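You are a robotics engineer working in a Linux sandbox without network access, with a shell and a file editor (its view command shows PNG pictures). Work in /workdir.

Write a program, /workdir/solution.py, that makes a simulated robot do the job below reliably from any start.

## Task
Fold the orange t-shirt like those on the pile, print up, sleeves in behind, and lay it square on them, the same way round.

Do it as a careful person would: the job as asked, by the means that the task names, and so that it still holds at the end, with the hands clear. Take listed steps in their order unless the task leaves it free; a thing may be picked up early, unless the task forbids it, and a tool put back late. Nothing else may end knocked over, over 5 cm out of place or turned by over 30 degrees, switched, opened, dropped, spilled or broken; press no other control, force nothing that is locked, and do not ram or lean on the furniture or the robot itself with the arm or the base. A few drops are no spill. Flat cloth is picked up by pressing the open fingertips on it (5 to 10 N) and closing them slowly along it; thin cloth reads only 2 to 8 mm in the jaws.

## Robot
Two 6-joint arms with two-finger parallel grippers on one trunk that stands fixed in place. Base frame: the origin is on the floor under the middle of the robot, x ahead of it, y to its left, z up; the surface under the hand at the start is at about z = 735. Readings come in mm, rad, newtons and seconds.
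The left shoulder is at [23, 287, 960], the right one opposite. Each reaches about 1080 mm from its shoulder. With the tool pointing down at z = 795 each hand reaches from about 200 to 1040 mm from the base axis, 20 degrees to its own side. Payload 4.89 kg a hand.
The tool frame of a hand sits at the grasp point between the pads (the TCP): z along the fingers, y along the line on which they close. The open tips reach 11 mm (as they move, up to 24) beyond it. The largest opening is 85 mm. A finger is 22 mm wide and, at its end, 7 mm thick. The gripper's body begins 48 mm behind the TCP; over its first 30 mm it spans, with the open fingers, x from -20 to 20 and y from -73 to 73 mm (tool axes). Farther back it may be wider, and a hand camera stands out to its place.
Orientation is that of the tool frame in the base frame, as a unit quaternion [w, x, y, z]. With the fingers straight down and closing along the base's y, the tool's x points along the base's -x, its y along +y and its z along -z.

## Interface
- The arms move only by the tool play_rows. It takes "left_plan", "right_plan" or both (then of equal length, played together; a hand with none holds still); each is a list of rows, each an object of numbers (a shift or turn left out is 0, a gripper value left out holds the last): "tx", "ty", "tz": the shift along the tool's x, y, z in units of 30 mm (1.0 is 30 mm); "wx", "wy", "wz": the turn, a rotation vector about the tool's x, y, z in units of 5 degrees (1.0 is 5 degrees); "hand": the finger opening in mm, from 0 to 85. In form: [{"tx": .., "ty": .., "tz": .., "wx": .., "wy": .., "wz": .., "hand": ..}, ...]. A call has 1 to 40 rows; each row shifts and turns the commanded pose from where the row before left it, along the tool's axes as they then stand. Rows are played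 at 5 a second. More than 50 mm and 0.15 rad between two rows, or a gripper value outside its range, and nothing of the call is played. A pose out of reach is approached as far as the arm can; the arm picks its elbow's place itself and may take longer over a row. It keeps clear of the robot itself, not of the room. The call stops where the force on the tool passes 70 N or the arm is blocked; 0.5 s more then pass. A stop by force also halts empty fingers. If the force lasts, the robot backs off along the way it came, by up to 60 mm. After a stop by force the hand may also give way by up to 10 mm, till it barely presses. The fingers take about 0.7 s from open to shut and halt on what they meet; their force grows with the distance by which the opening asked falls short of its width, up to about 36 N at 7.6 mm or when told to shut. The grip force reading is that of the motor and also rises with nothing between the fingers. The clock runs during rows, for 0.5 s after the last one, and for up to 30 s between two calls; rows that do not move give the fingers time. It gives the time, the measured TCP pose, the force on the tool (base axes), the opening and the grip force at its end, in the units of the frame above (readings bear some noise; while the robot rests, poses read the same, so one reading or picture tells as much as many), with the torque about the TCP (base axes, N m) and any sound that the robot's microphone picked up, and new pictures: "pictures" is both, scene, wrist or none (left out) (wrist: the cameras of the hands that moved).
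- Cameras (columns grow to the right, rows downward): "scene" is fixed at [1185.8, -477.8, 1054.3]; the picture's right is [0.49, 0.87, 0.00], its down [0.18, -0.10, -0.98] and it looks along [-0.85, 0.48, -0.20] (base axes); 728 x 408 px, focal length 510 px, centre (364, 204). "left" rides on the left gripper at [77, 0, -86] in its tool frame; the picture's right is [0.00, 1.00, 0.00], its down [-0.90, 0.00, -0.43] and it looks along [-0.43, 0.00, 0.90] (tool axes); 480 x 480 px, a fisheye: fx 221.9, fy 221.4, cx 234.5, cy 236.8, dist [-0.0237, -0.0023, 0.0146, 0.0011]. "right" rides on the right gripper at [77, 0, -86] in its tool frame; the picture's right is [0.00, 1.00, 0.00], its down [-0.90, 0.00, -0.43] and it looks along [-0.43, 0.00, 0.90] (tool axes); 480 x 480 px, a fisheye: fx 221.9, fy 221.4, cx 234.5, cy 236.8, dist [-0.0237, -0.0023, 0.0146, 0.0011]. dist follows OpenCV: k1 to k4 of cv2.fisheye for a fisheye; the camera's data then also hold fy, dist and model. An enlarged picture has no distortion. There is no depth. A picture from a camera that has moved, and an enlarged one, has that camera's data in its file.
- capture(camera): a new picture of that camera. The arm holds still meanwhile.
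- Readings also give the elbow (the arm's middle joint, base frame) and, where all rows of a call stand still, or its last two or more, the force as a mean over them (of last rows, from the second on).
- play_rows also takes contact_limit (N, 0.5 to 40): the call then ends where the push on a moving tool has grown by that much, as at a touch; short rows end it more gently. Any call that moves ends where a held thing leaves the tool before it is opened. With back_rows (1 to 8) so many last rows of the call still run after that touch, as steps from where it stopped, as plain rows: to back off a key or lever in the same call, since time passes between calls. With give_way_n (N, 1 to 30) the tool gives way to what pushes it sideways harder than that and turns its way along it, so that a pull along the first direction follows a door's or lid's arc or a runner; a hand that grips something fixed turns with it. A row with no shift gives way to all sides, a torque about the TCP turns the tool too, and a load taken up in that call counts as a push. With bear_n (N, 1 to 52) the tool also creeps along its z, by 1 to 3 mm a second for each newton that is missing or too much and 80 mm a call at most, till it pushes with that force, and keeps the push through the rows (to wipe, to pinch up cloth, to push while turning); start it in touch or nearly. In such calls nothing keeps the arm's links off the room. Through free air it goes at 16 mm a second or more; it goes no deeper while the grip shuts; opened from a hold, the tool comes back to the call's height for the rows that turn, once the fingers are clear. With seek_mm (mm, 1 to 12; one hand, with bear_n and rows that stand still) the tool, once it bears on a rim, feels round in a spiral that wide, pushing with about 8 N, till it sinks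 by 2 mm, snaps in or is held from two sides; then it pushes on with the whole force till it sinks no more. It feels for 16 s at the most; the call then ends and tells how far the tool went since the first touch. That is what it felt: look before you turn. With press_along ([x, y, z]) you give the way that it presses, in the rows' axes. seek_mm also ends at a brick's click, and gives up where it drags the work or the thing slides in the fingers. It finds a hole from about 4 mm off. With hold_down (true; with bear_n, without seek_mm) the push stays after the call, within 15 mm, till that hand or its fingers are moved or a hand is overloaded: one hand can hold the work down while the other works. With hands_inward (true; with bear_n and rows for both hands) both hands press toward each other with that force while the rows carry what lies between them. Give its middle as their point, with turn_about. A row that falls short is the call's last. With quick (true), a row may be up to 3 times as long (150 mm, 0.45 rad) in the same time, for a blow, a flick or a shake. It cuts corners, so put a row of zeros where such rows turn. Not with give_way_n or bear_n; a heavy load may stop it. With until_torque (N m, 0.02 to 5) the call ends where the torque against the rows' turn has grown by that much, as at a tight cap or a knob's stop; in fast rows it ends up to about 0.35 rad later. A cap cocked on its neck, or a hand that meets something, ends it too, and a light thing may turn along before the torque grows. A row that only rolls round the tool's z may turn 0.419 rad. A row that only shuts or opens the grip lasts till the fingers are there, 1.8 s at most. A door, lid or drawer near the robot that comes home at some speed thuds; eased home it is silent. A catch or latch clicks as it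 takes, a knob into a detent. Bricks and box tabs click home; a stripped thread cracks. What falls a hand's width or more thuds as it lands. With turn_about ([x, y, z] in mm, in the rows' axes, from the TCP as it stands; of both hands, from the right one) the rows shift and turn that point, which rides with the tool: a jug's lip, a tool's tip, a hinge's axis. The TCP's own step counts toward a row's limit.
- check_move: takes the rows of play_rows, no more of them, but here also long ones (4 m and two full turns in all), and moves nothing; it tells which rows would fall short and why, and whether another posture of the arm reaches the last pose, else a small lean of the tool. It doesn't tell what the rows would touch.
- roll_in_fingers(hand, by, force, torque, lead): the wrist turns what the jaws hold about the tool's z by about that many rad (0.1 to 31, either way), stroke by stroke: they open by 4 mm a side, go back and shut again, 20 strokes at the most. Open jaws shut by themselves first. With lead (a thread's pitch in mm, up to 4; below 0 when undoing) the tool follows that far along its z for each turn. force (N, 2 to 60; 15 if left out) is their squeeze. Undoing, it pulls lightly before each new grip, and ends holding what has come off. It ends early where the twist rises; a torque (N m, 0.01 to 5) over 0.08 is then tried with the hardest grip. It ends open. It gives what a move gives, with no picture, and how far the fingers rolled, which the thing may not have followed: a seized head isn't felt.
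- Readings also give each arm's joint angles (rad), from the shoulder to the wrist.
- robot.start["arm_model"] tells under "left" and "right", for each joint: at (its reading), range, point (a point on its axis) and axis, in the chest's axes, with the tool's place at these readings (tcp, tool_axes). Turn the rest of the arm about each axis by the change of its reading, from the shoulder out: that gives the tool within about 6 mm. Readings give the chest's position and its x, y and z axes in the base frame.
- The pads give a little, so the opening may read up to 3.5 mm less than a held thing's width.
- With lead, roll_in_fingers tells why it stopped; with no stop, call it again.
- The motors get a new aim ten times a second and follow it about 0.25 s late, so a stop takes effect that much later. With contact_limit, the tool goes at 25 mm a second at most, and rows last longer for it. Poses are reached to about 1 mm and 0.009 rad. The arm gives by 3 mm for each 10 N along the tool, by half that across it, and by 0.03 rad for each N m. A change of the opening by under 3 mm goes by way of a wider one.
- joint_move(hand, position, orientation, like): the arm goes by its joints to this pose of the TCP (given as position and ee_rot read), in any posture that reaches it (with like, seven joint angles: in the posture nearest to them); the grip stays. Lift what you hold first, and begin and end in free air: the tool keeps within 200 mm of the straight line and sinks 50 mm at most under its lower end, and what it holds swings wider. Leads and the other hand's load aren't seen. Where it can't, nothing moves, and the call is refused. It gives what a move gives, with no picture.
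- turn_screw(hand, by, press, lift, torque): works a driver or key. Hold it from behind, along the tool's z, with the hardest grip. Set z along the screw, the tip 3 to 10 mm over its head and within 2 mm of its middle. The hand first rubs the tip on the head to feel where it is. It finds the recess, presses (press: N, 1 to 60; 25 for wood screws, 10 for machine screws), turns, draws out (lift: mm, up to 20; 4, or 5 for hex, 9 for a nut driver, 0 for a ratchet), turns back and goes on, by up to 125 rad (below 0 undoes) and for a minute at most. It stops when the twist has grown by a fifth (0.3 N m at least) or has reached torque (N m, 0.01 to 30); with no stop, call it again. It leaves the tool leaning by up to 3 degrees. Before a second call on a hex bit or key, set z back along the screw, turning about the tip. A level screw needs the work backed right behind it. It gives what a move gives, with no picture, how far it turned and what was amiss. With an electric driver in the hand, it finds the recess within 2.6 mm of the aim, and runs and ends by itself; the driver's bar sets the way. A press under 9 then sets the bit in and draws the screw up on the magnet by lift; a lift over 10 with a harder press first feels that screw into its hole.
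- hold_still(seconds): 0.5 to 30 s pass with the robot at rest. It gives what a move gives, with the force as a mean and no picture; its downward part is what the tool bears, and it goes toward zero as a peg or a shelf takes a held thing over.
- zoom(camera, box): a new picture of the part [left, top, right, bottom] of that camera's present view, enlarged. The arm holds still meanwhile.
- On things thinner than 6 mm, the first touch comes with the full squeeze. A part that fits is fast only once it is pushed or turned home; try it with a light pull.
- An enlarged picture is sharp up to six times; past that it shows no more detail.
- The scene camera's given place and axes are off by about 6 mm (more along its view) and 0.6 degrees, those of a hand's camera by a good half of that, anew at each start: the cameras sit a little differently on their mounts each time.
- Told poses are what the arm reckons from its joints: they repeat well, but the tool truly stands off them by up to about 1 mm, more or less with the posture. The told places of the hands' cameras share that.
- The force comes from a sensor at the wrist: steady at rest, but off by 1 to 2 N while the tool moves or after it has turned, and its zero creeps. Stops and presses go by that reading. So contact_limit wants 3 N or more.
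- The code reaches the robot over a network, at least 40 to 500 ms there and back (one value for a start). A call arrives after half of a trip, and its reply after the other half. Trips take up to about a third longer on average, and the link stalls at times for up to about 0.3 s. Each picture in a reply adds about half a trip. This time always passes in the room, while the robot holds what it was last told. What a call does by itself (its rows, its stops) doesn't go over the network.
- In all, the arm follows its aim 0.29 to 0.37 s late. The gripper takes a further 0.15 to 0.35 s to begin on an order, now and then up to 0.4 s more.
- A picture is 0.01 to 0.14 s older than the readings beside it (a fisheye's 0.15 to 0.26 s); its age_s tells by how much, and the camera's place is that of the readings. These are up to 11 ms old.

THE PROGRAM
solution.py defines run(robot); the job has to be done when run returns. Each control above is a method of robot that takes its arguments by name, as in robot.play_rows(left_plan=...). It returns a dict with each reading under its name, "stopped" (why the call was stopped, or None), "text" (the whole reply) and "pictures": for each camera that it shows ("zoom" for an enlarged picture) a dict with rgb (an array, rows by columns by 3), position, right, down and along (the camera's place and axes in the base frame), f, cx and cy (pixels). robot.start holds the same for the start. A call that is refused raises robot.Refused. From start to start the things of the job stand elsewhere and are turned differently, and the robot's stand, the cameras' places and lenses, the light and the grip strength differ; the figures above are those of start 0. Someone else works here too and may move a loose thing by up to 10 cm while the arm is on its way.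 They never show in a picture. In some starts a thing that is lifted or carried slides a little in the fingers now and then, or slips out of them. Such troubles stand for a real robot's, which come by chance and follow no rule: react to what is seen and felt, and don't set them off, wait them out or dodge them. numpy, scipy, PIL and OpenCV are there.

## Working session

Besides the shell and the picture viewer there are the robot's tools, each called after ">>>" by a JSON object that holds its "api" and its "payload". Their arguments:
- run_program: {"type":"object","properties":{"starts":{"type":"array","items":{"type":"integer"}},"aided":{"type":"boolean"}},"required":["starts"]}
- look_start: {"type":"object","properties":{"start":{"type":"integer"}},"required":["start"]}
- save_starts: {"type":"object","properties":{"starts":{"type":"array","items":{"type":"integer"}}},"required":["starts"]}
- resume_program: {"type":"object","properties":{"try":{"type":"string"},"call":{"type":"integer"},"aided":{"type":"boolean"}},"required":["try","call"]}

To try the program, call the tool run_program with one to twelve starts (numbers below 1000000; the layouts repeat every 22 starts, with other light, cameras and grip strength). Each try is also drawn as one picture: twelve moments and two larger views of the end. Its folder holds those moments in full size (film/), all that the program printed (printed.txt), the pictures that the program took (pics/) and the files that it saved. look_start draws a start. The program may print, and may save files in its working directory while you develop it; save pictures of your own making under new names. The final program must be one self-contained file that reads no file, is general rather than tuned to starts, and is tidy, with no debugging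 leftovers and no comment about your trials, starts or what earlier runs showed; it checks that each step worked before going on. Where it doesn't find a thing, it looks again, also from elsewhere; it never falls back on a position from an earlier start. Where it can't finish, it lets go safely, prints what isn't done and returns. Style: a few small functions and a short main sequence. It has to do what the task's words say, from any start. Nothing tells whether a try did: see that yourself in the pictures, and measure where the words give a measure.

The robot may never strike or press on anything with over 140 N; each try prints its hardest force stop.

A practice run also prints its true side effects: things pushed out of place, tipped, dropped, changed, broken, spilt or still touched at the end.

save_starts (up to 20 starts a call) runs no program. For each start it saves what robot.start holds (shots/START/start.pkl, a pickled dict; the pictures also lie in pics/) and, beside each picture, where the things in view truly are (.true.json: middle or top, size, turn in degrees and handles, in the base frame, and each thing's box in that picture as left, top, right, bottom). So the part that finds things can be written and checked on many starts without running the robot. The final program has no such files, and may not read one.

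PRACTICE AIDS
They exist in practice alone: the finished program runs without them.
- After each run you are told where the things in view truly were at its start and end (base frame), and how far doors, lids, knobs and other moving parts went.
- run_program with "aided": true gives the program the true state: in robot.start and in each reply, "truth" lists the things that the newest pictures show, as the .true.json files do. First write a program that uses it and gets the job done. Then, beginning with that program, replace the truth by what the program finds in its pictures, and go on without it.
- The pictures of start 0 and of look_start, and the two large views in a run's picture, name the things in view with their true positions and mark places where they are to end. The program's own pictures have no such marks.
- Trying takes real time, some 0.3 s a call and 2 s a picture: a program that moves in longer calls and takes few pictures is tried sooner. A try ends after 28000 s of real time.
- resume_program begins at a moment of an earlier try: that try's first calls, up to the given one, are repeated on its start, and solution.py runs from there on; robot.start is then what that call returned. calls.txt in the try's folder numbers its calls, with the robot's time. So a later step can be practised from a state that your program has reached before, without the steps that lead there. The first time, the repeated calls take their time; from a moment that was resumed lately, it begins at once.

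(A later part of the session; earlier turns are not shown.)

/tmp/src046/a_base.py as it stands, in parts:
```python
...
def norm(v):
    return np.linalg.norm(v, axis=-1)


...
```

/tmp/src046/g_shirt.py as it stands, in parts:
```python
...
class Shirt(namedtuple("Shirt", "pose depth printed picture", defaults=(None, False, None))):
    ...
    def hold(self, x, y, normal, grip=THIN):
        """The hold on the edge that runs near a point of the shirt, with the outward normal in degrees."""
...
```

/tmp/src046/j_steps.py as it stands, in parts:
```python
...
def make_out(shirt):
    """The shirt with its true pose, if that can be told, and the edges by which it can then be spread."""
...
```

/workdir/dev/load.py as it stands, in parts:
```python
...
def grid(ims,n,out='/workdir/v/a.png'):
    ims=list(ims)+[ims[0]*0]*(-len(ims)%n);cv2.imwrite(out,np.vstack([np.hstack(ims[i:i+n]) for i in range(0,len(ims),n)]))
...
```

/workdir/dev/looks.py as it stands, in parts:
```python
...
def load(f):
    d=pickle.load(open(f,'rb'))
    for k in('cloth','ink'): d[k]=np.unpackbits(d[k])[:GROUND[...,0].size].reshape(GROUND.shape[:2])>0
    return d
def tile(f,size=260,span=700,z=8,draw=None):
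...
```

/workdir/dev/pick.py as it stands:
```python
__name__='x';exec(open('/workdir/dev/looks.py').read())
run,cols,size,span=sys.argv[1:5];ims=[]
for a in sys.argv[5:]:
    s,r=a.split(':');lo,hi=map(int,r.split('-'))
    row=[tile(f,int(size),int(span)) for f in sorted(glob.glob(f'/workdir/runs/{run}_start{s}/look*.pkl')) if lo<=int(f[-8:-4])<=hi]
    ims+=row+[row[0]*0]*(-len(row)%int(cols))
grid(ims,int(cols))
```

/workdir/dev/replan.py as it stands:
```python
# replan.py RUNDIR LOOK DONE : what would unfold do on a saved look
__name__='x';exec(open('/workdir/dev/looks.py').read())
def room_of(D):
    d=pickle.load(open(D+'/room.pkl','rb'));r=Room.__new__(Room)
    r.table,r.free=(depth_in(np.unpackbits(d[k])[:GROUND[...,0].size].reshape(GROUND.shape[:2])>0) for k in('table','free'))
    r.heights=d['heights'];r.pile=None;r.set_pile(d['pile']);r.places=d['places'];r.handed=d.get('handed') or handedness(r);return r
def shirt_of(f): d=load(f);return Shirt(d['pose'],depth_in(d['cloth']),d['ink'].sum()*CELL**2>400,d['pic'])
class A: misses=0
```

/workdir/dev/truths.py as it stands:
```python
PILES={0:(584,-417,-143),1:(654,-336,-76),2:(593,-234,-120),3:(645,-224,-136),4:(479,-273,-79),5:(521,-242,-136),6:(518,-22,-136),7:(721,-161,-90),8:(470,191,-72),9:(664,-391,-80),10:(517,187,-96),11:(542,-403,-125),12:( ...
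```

View /workdir/v/a.png

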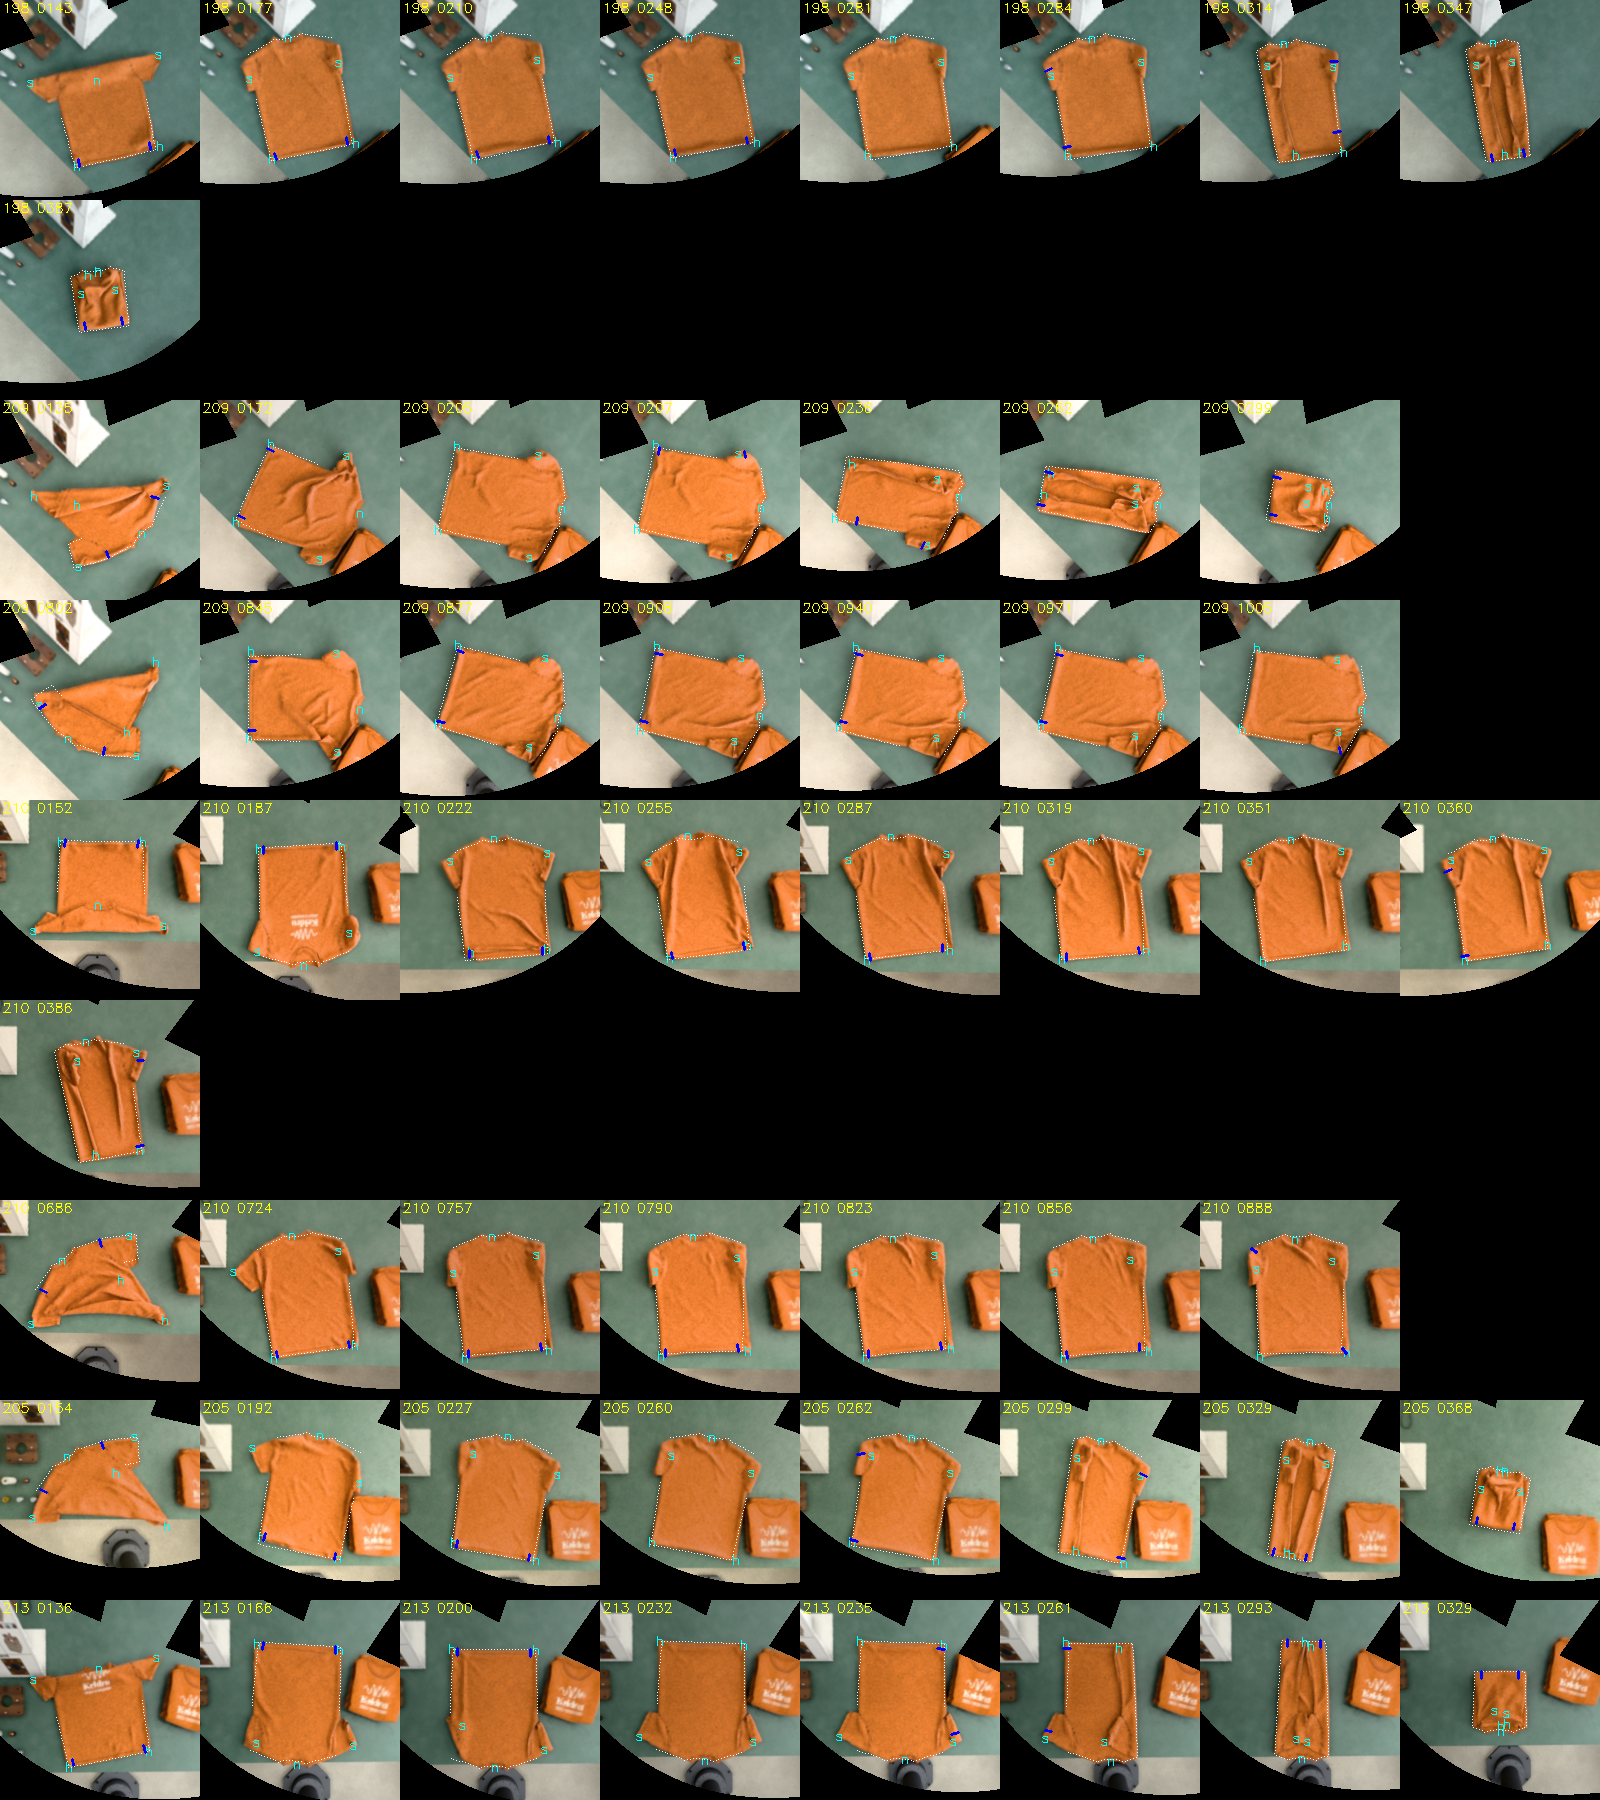

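```bash
cd /workdir && cat dev/looks.py; cat /tmp/c5.py; cat dev/load.py; cat > /tmp/p1.py <<'E'
__name__='x';exec(open('/workdir/dev/looks.py').read())
import re
ims=[]
for d in sorted(glob.glob(f'/workdir/runs/{sys.argv[1]}_start*')):
    for t in re.findall(sys.argv[2]+r' t=(\d+)',open(d+'/log.txt').read()):
        f=min(glob.glob(d+'/look*.pkl'),key=lambda f:abs(int(f[-8:-4])-int(t)))
        ims.append(tile(f,int(sys.argv[3]),int(sys.argv[4])))
grid(ims,int(sys.argv[5]))
E
python3 /tmp/p1.py 046 deliver 300 380 5
```

```text
exec(open('/workdir/dev/load.py').read())
def rdirs(run): return sorted(glob.glob(f'/workdir/runs/{run}_start*'),key=lambda d:int(d.split('start')[1]))
def load(f):
    d=pickle.load(open(f,'rb'))
    for k in('cloth','ink'): d[k]=np.unpackbits(d[k])[:GROUND[...,0].size].reshape(GROUND.shape[:2])>0
    return d
def tile(f,size=260,span=700,z=8,draw=None):
    d=load(f);c=np.array(cv2.minEnclosingCircle(np.float32(GROUND[d['cloth']]))[0]);k=span/size
    P=c-k*(np.moveaxis(np.mgrid[:size,:size],0,-1)-size/2)
    im=np.uint8(np.moveaxis(colours_at(d['pic'],at(P,TABLE+z)),0,-1))[...,::-1].copy()
    px=lambda p:tuple(int(v) for v in ((c-np.asarray(p)[:2])/k+size/2)[::-1])
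    if d['truth']:
        for t,p in zip('hhssn',d['truth']['own_corners']+[d['truth']['neck']]): cv2.putText(im,t,tuple(np.add(px(p),[-4,4]).tolist()),0,.45,(255,255,0))
    if 'line' in d:
        for p in d['line']: cv2.circle(im,px(p),0,(255,255,255))
    for w in d.get('ways',{}).values(): cv2.line(im,px(w[0]),px(w[0,:2]+27*toward(w[0,3])),(255,0,0),2)
    if draw: draw(im,px,d)
    cv2.putText(im,f.split('start')[1].replace('/look',' ')[:-4],(2,12),0,.45,(0,255,255));return im
if __name__=='__main__':
    run,sl,cols,size=sys.argv[1:5];sl=slice(*[int(x) if x else None for x in sl.split(':')]);span=int(sys.argv[5]) if len(sys.argv)>5 else 700
    grid([tile(f,int(size),span) for D in rdirs(run) if len(sys.argv)<7 or D.split('start')[1] in sys.argv[6:] for f in sorted(glob.glob(D+'/look*.pkl'))[sl]],int(cols))
exec(open('/workdir/dev/replan.py').read());ims=[]
TOP=BODY[(BODY[:,0]>150)&(abs(BODY[:,1])<135)]
for run in sys.argv[1:]:
  for D in rdirs(run):
    F=sorted(glob.glob(D+'/look*.pkl'))
    for f,g in zip(F,F[1:]):
        d=load(f)
        if len(d.get('ways',()))<2 or list(d['ways'].values())[0][:,2].max()<440: continue
        s,e=make_out(shirt_of(g))
        if len(e)<2 or s.printed: continue
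        T=load(g)['truth'];r=lambda p:np.round(p).astype(int).tolist()
        w=[relative(s.hold(110,k*266,k*90)[:2],s.pose)[1]*k+27 for k in(1,-1)]
        print(g[23:-4],'hem' if list(d['ways'].values())[0][:,2].max()>480 else 'sho',r([np.percentile(s.misfits(BODY),95),s.misfits(BODY).max()]),'top',r([s.misfits(TOP).mean(),s.misfits(TOP).max()]),'low',r(s.misfits(LOWER_HALF).max()),'sl',r(w),'| tips',T and r(relative(np.array(T['own_corners'])[2:,:2],s.pose)),T and [round(c[2]-735) for c in T['own_corners'][2:]],'neck',T and r(relative(np.array(T['neck'][:2]),s.pose)))
        ims.append(tile(g,240,640))
grid(ims,8)
import pickle,glob,time,sys
for _f in sorted(glob.glob('/workdir/src/*.py')): exec(compile(open(_f).read(),_f,'exec'))
exec(open('/workdir/dev/truths.py').read())
def views(s): return pickle.load(open(glob.glob(f'/workdir/runs/02[12]_start{s}/views.pkl')[0],'rb'))
def true_pile(s):
    T=np.array(PILES[s%22],float);T[2]=(T[2]+90)*DEG;return T
def grid(ims,n,out='/workdir/v/a.png'):
    ims=list(ims)+[ims[0]*0]*(-len(ims)%n);cv2.imwrite(out,np.vstack([np.hstack(ims[i:i+n]) for i in range(0,len(ims),n)]))
def rooms():
    R=pickle.load(open('/workdir/dev/rooms.pkl','rb'));o={}
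    for s in R: o[s]=Room.__new__(Room);o[s].__dict__=R[s]
    return o
def why(room,hand,way):
    print(hand,[int(np.isfinite(postures(room,hand,s)[1]).sum()) for i,s in enumerate(way)],any(teamwork(room,[hand],[way])))
def explain(room,gen,n=1):
    for o in islice(gen,n):
        for w in o.ways:
            print('    way',w[0,:2].round(),'->',w[-2,:2].round(),'open',value_at(room.open, w[0, :2] + np.outer([-5, 40], toward(w[0, 3]))).min().round())
            for h in HANDS: print('      ',end='');why(room,h,w)
        print('   =',o.cost,[round(p[0],1) for p in plans(room,[o])])
f3=lambda s:np.r_[s[:2],wrap(s[2])/DEG].round().astype(int).tolist()
P3=lambda x,y,a:np.array([x,y,a*DEG])
```

View /workdir/v/a.png

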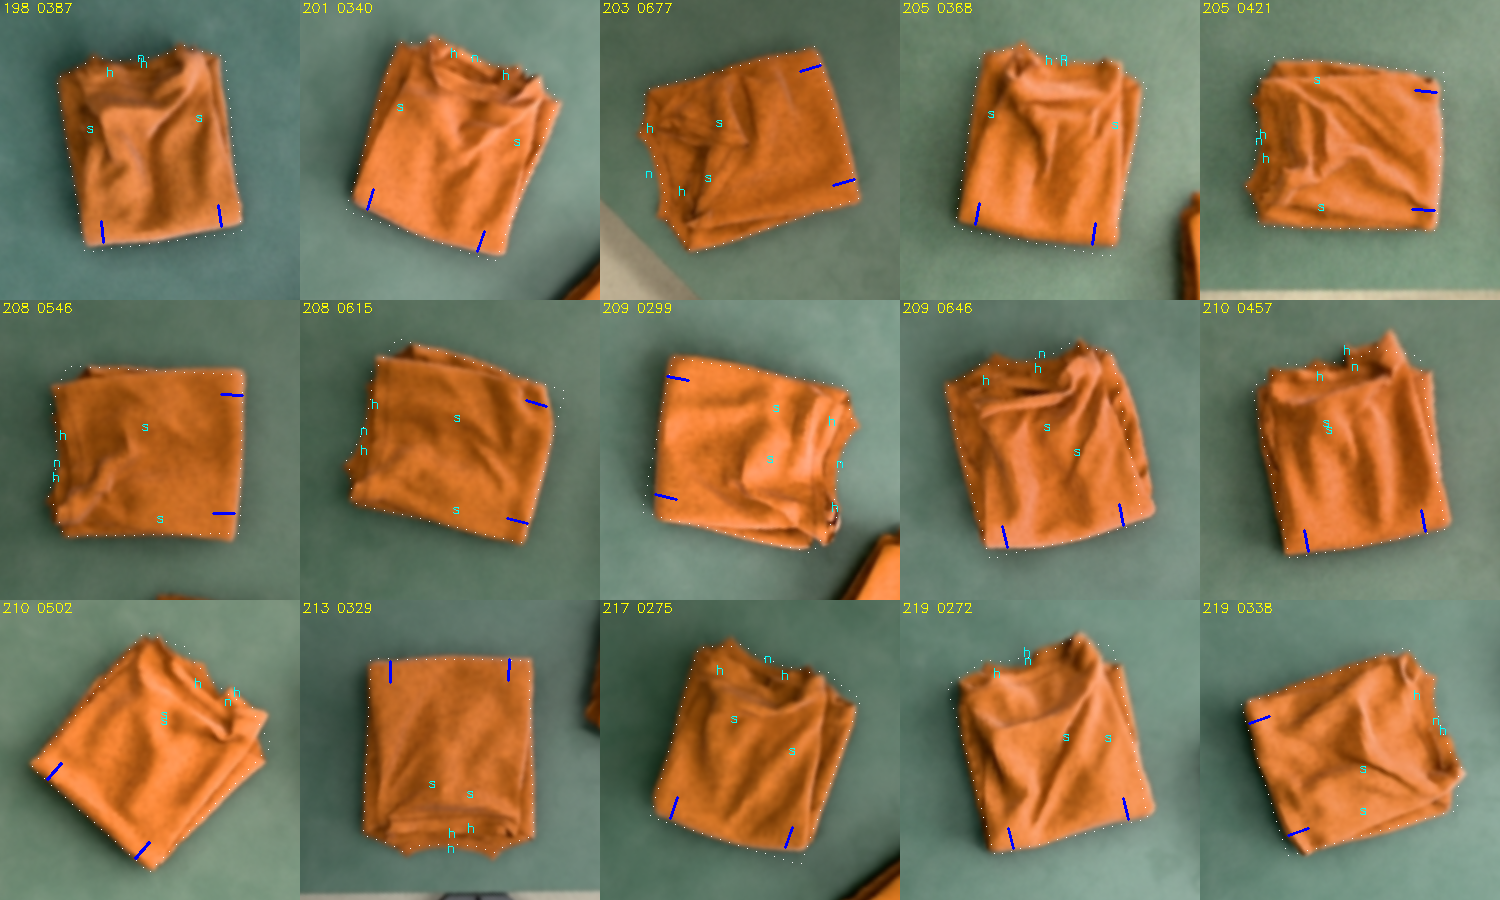

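```bash
cd /workdir && grep -A2 "deliver t" runs/046*/log.txt | grep -v "^--" | cut -c15-200 | sed 's/\/log.txt.//' | paste - - - | sed 's/\t[0-9]* */ /g; s/  */ /g'; python3 /tmp/c5.py 046 | sed 's/, /,/g; s/start//'
```

```text
198 deliver t=388 cpu=130 cost=10.0 to [583, -415, -55] l[799, -24] tilt [0, 44] r[819, -172] tilt [28, 39] pinched [7.7, 9.6] reach x [104, -77]
201 deliver t=341 cpu=45 cost=5.2 to [649, -224, -48] l[835, 104] tilt [0, 41] r[782, -36] tilt [28, 37] pinched [7.1, 6.9] reach x [158, -77]
203 deliver t=678 cpu=177 cost=4.2 to [517, -237, -48] l[864, 3] tilt [15, 43] r[720, -39] tilt [28, 57] drift [ 2 10] drift [-4 14]
205 deliver t=368 cpu=99 cost=5.6 to [730, 190, 90] r[803, 54] tilt [0, 29] l[828, 202] tilt [15, 31] drift [0 8] pinched [6.5, 6.0]
205 deliver t=422 cpu=101 cost=2.6 to [721, -163, -2] l[811, 116] tilt [0, 41] r[661, 119] tilt [28, 48] drift [8 0] pinched [6.0, 5.5]
208 deliver t=547 cpu=91 cost=8.3 to [570, 530, 84] l[905, 184] tilt [0, 29] r[755, 194] tilt [28, 39] drift [-6 -4] drift [-10 -2]
208 deliver t=616 cpu=93 cost=5.1 to [518, 185, -8] r[495, 462] tilt [28, 48] l[644, 438] tilt [15, 19] pinched [6.5, 6.1] reach x [169, -77]
209 deliver t=299 cpu=135 cost=3.2 to [538, -401, -36] r[875, -123] tilt [0, 11] l[725, -108] tilt [28, 48] pinched [6.4, 5.1] reach x [169, -77]
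209 deliver t=646 cpu=160 cost=9.1 to [537, -401, -37] l[795, -20] tilt [0, 31] r[824, -168] tilt [28, 53] pinched [5.6, 6.4] reach x [127, -77]
210 deliver t=457 cpu=136 cost=25.1 to [790, -30, -42] l[794, 68] tilt [0, 29] r[819, -80] tilt [15, 32] pinched [6.9, 6.9] pile [830, -371, 5]
210 deliver t=503 cpu=149 cost=27.9 to [830, -371, 5] r[783, 86] tilt [0, 45] l[682, -25] tilt [40, 57] pinched [7.3, 5.6] reach x [70, -77]
213 deliver t=329 cpu=129 cost=2.6 to [790, -214, -17] r[779, 10] tilt [0, 41] l[777, 160] tilt [15, 43] pinched [6.1, 4.1] reach x [157, -77]
217 deliver t=276 cpu=65 cost=6.8 to [614, -380, -57] l[780, -40] tilt [15, 45] r[743, -185] tilt [15, 50] pinched [6.9, 2.3] reach x [128, -77]
219 deliver t=273 cpu=145 cost=11.7 to [750, 30, -72] l[795, 57] tilt [0, 29] r[833, -88] tilt [15, 39] pinched [7.2, 6.4] pile [840, -328, 22]
219 deliver t=338 cpu=146 cost=6.4 to [840, -328, 22] r[800, 131] tilt [15, 43] l[658, 82] tilt [40, 55] drift [4 6] pinched [6.0, 5.2]
198/look0177 hem [10,15] top [4,10] low 12 sl [203,192] | tips [[104,186],[96,-176]] [1,1] neck [234,3]
198/look0210 hem [14,17] top [4,12] low 15 sl [200,200] | tips [[107,181],[95,-173]] [1,1] neck [228,-3]
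198/look0248 hem [13,17] top [6,13] low 15 sl [205,194] | tips [[99,186],[100,-169]] [1,1] neck [226,6]
198/look0281 hem [12,15] top [4,9] low 15 sl [200,202] | tips [[109,180],[102,-185]] [1,1] neck [226,-5]
200/look0167 sho [16,25] top [7,15] low 25 sl [223,210] | tips [[111,197],[104,-182]] [1,1] neck [218,14]
201/look0193 hem [18,23] top [12,23] low 22 sl [206,222] | tips [[143,156],[114,-190]] [1,1] neck [198,11]
201/look0248 hem [10,21] top [3,10] low 21 sl [217,204] | tips [[127,168],[128,-148]] [1,1] neck [232,9]
203/look0172 hem [12,15] top [4,12] low 15 sl [209,216] | tips [[100,206],[88,-179]] [1,1] neck [226,-3]
203/look0209 hem [11,14] top [3,12] low 14 sl [203,222] | tips [[112,180],[87,-187]] [1,2] neck [224,-7]
203/look0467 hem [12,15] top [7,15] low 11 sl [205,187] | tips [[148,174],[166,-147]] [14,17] neck [233,16]
203/look0588 hem [10,14] top [2,10] low 14 sl [253,231] | tips [[136,257],[111,-193]] [9,1] neck [224,-1]
205/look0192 sho [22,27] top [3,10] low 23 sl [257,185] | tips [[139,259],[80,-187]] [2,1] neck [236,8]
205/look0227 hem [9,12] top [3,6] low 11 sl [197,207] | tips [[149,137],[120,-207]] [1,1] neck [237,13]
205/look0260 hem [12,15] top [4,8] low 15 sl [207,200] | tips [[130,151],[121,-174]] [1,1] neck [230,8]
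208/look0367 sho [10,13] top [5,13] low 13 sl [179,191] | tips [[124,155],[119,-176]] [6,1] neck [233,15]
208/look0410 sho [13,16] top [5,12] low 16 sl [186,203] | tips [[99,126],[120,-196]] [6,1] neck [235,17]
208/look0451 sho [10,14] top [5,11] low 9 sl [197,210] | tips [[97,142],[120,-196]] [6,1] neck [234,23]
209/look0205 hem [12,16] top [4,11] low 12 sl [227,222] | tips [[96,209],[144,-201]] [9,16] neck [229,15]
209/look0549 sho [8,10] top [2,5] low 10 sl [249,218] | tips [[127,246],[97,-199]] [4,1] neck [232,-6]
209/look0845 sho [24,33] top [15,30] low 12 sl [190,228] | tips [[120,176],[117,-220]] [1,34] neck [208,-55]
209/look0877 hem [18,21] top [8,18] low 6 sl [217,200] | tips [[110,213],[145,-146]] [1,19] neck [223,-4]
209/look0908 hem [8,14] top [4,9] low 8 sl [206,190] | tips [[108,203],[151,-126]] [1,15] neck [225,-9]
209/look0940 hem [8,14] top [3,9] low 7 sl [211,184] | tips [[104,208],[154,-112]] [1,13] neck [229,0]
209/look0971 hem [10,17] top [4,11] low 10 sl [210,183] | tips [[103,206],[147,-104]] [1,14] neck [228,-4]
209/look1005 hem [9,13] top [2,7] low 9 sl [208,178] | tips [[98,183],[150,-101]] [1,14] neck [226,2]
209/look1138 sho [16,25] top [5,18] low 8 sl [208,221] | tips [[102,209],[93,-209]] [1,2] neck [231,8]
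209/look1169 hem [14,22] top [5,16] low 6 sl [206,216] | tips [[107,192],[149,-213]] [1,9] neck [227,-2]
210/look0222 hem [14,17] top [9,17] low 16 sl [214,206] | tips [[165,192],[166,-196]] [16,14] neck [239,12]
210/look0255 hem [21,27] top [16,27] low 14 sl [201,183] | tips [[163,192],[157,-174]] [16,21] neck [245,26]
210/look0287 hem [17,19] top [11,16] low 19 sl [206,208] | tips [[163,190],[148,-204]] [15,17] neck [238,13]
210/look0319 hem [17,20] top [5,15] low 20 sl [196,201] | tips [[164,175],[171,-189]] [14,15] neck [230,10]
210/look0351 hem [13,15] top [7,14] low 15 sl [192,219] | tips [[170,170],[159,-201]] [14,15] neck [232,-4]
210/look0724 sho [17,19] top [11,19] low 19 sl [274,201] | tips [[121,275],[154,-150]] [12,1] neck [237,27]
210/look0757 hem [21,26] top [5,10] low 26 sl [204,187] | tips [[96,180],[144,-158]] [1,1] neck [230,18]
210/look0790 hem [25,28] top [3,10] low 28 sl [207,189] | tips [[96,173],[137,-154]] [1,1] neck [227,20]
210/look0823 hem [25,27] top [2,6] low 27 sl [205,191] | tips [[104,174],[143,-153]] [1,1] neck [223,12]
210/look0856 hem [21,23] top [2,6] low 23 sl [205,194] | tips [[102,173],[130,-134]] [1,1] neck [224,12]
210/look0888 hem [24,29] top [3,11] low 29 sl [210,192] | tips [[101,175],[133,-132]] [1,1] neck [217,20]
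210/look0954 sho [19,24] top [8,18] low 20 sl [226,187] | tips [[171,207],[111,-139]] [8,1] neck [213,75]
210/look0987 hem [21,25] top [3,8] low 25 sl [217,220] | tips [[122,175],[122,-163]] [3,1] neck [225,15]
210/look1020 hem [20,22] top [4,13] low 22 sl [220,187] | tips [[123,179],[135,-144]] [1,1] neck [225,15]
210/look1053 hem [15,26] top [5,14] low 24 sl [215,185] | tips [[124,173],[136,-153]] [1,1] neck [226,6]
210/look1085 hem [18,26] top [4,12] low 23 sl [217,183] | tips [[121,175],[136,-149]] [1,1] neck [226,7]
210/look1119 hem [20,27] top [4,10] low 23 sl [216,187] | tips [[120,175],[130,-149]] [1,1] neck [226,7]
210/look1186 sho [15,21] top [11,15] low 21 sl [248,223] | tips [[98,253],[119,-172]] [3,1] neck [235,16]
210/look1218 hem [25,26] top [4,9] low 26 sl [195,228] | tips [[112,185],[127,-172]] [1,1] neck [230,11]
210/look1251 hem [24,29] top [4,9] low 29 sl [202,199] | tips [[110,192],[150,-170]] [1,1] neck [226,12]
210/look1284 hem [22,26] top [5,12] low 26 sl [216,189] | tips [[104,190],[158,-164]] [1,1] neck [226,11]
210/look1316 hem [20,25] top [4,13] low 25 sl [214,193] | tips [[106,184],[158,-163]] [1,2] neck [225,11]
210/look1348 hem [21,26] top [4,10] low 26 sl [212,196] | tips [[111,179],[161,-163]] [1,2] neck [225,12]
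210/look1412 sho [15,22] top [6,13] low 22 sl [230,199] | tips [[157,212],[127,-191]] [8,2] neck [218,72]
210/look1446 hem [21,25] top [5,15] low 25 sl [212,190] | tips [[129,177],[168,-157]] [1,1] neck [221,10]
213/look0166 hem [15,17] top [8,16] low 17 sl [235,193] | tips [[152,237],[162,-148]] [15,24] neck [241,16]
213/look0200 hem [11,32] top [4,7] low 12 sl [217,170] | tips [[161,204],[67,-124]] [13,1] neck [235,5]
213/look0232 hem [12,19] top [4,11] low 19 sl [230,242] | tips [[152,216],[149,-241]] [12,9] neck [233,22]
217/look0176 sho [8,13] top [4,8] low 13 sl [238,213] | tips [[128,238],[113,-192]] [1,1] neck [231,7]
217/look0615 hem [22,34] top [7,23] low 34 sl [220,205] | tips [[122,180],[144,-164]] [1,1] neck [218,22]
219/look0178 sho [9,21] top [5,11] low 8 sl [268,207] | tips [[122,266],[93,-206]] [10,1] neck [237,12]
```

View /workdir/v/a.png

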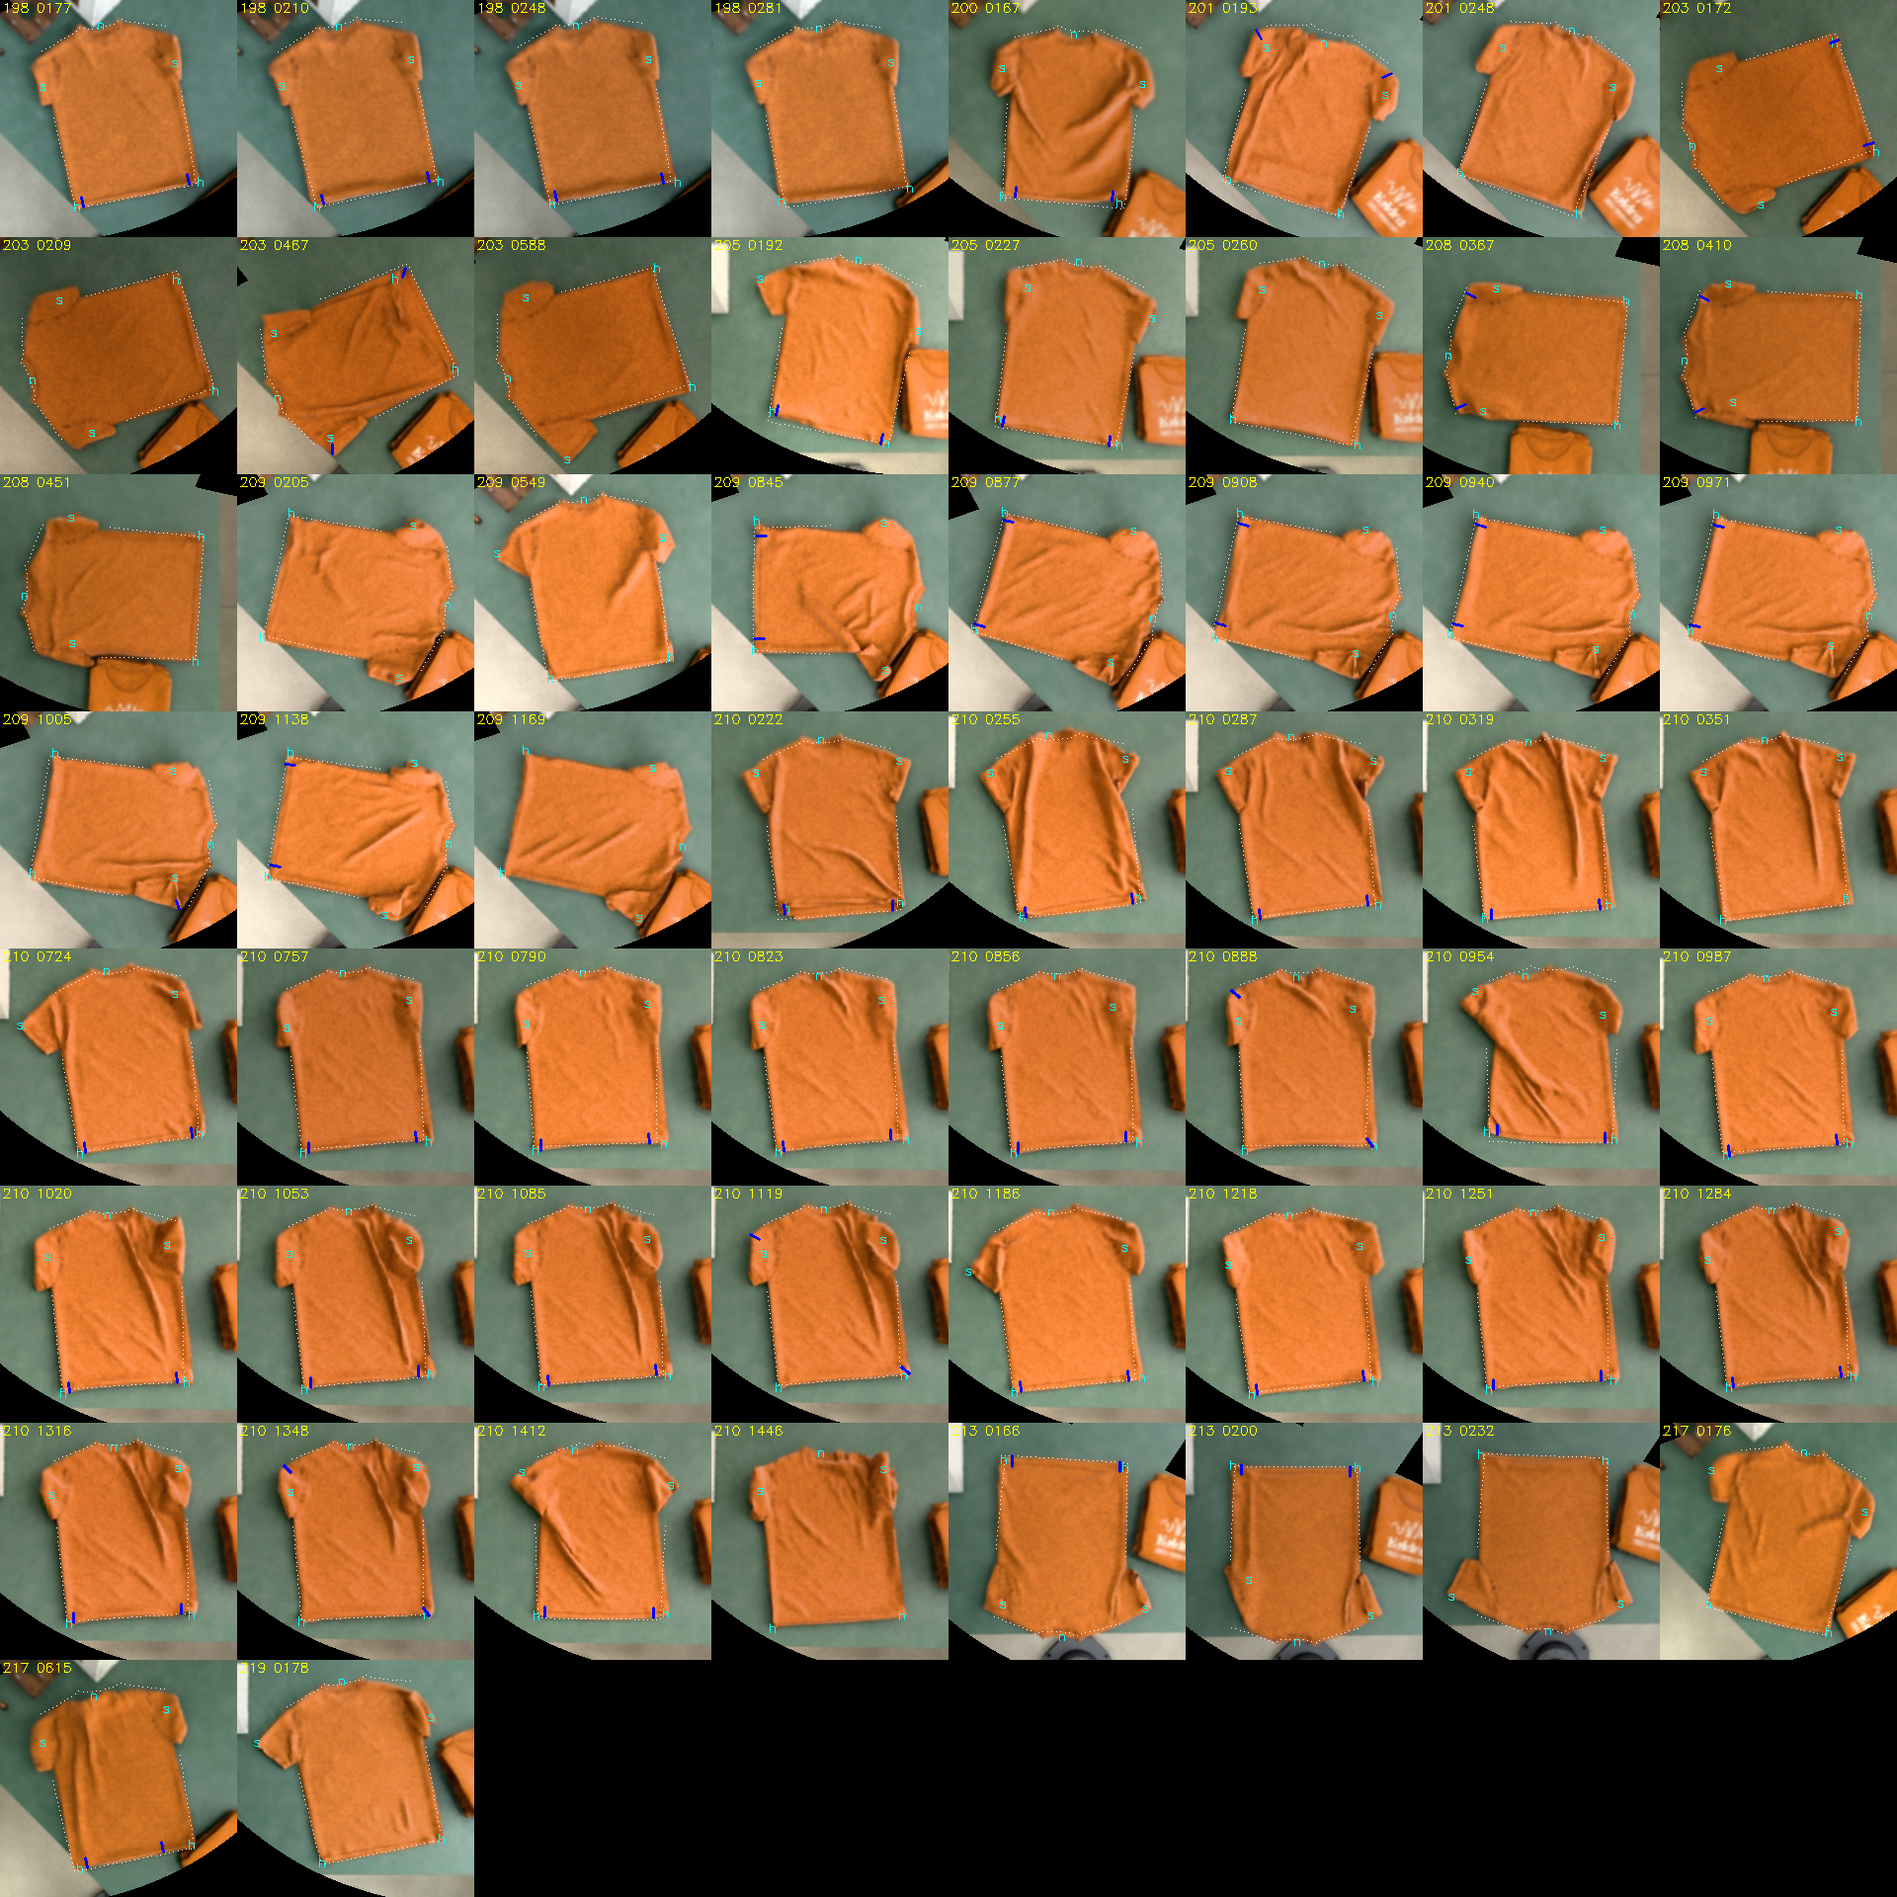

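```bash
cd /workdir && cat dev/replan.py; cat > /tmp/t1.py <<'E'
exec(open('/workdir/dev/replan.py').read())
for n in '198/look0177 198/look0248 198/look0281 203/look0172 203/look0209 203/look0588 205/look0227 205/look0260 208/look0367 208/look0410 210/look0757 210/look0790 213/look0232 219/look0178 209/look0549'.split():
    g=f'/workdir/runs/046_start{n}.pkl';s,e=make_out(shirt_of(g));T=load(g)['truth'];c=np.array(T['own_corners'])[:,:2]
    W=[span([s.hold(x,170,90),s.hold(x,-170,-90)])+54 for x in(-220,-150,-80,0)]
    Ln=[span([s.hold(225,y,0),s.hold(-238,y,180)])+54 for y in(-150,-100,-57,0,57,100,150)]
    print(n,round(norm(c[0]-c[1])),round(norm(c[:2].mean(0)-T['neck'][:2])),np.round(W),np.round(Ln))
E
python3 /tmp/t1.py; python3 dev/pick.py 046 10 170 760 200:360-700 200:860-1210 201:700-1100 208:60-370
```

```text
# replan.py RUNDIR LOOK DONE : what would unfold do on a saved look
__name__='x';exec(open('/workdir/dev/looks.py').read())
def room_of(D):
    d=pickle.load(open(D+'/room.pkl','rb'));r=Room.__new__(Room)
    r.table,r.free=(depth_in(np.unpackbits(d[k])[:GROUND[...,0].size].reshape(GROUND.shape[:2])>0) for k in('table','free'))
    r.heights=d['heights'];r.pile=None;r.set_pile(d['pile']);r.places=d['places'];r.handed=d.get('handed') or handedness(r);return r
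def shirt_of(f): d=load(f);return Shirt(d['pose'],depth_in(d['cloth']),d['ink'].sum()*CELL**2>400,d['pic'])
class A: misses=0
198/look0177 341 468 [351. 351. 350. 351.] [424. 451. 473. 466. 486. 460. 440.]
198/look0248 344 464 [355. 350. 352. 351.] [427. 442. 461. 453. 468. 450. 429.]
198/look0281 347 456 [349. 349. 349. 349.] [426. 451. 475. 453. 470. 450. 427.]
203/look0172 315 458 [355. 356. 354. 355.] [442. 458. 477. 477. 481. 461. 443.]
203/look0209 316 456 [354. 347. 354. 356.] [439. 461. 474. 468. 477. 460. 443.]
203/look0588 335 471 [353. 353. 351. 351.] [445. 458. 478. 467. 476. 460. 444.]
205/look0227 336 463 [338. 346. 351. 349.] [432. 455. 469. 465. 472. 460. 436.]
205/look0260 344 463 [348. 348. 353. 343.] [432. 447. 461. 450. 470. 455. 437.]
208/look0367 338 468 [345. 348. 348. 348.] [435. 451. 460. 466. 478. 463. 442.]
208/look0410 341 471 [350. 349. 349. 340.] [437. 453. 472. 471. 479. 462. 445.]
210/look0757 341 476 [360. 361. 355. 355.] [441. 457. 476. 473. 488. 471. 454.]
210/look0790 349 473 [364. 362. 360. 359.] [445. 457. 473. 469. 477. 467. 450.]
213/look0232 336 467 [350. 350. 354. 336.] [439. 457. 470. 469. 473. 469. 447.]
219/look0178 328 471 [338. 347. 344. 345.] [420. 451. 465. 469. 477. 462. 439.]
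209/look0549 331 460 [343. 339. 343. 346.] [433. 457. 481. 464. 478. 462. 441.]
```

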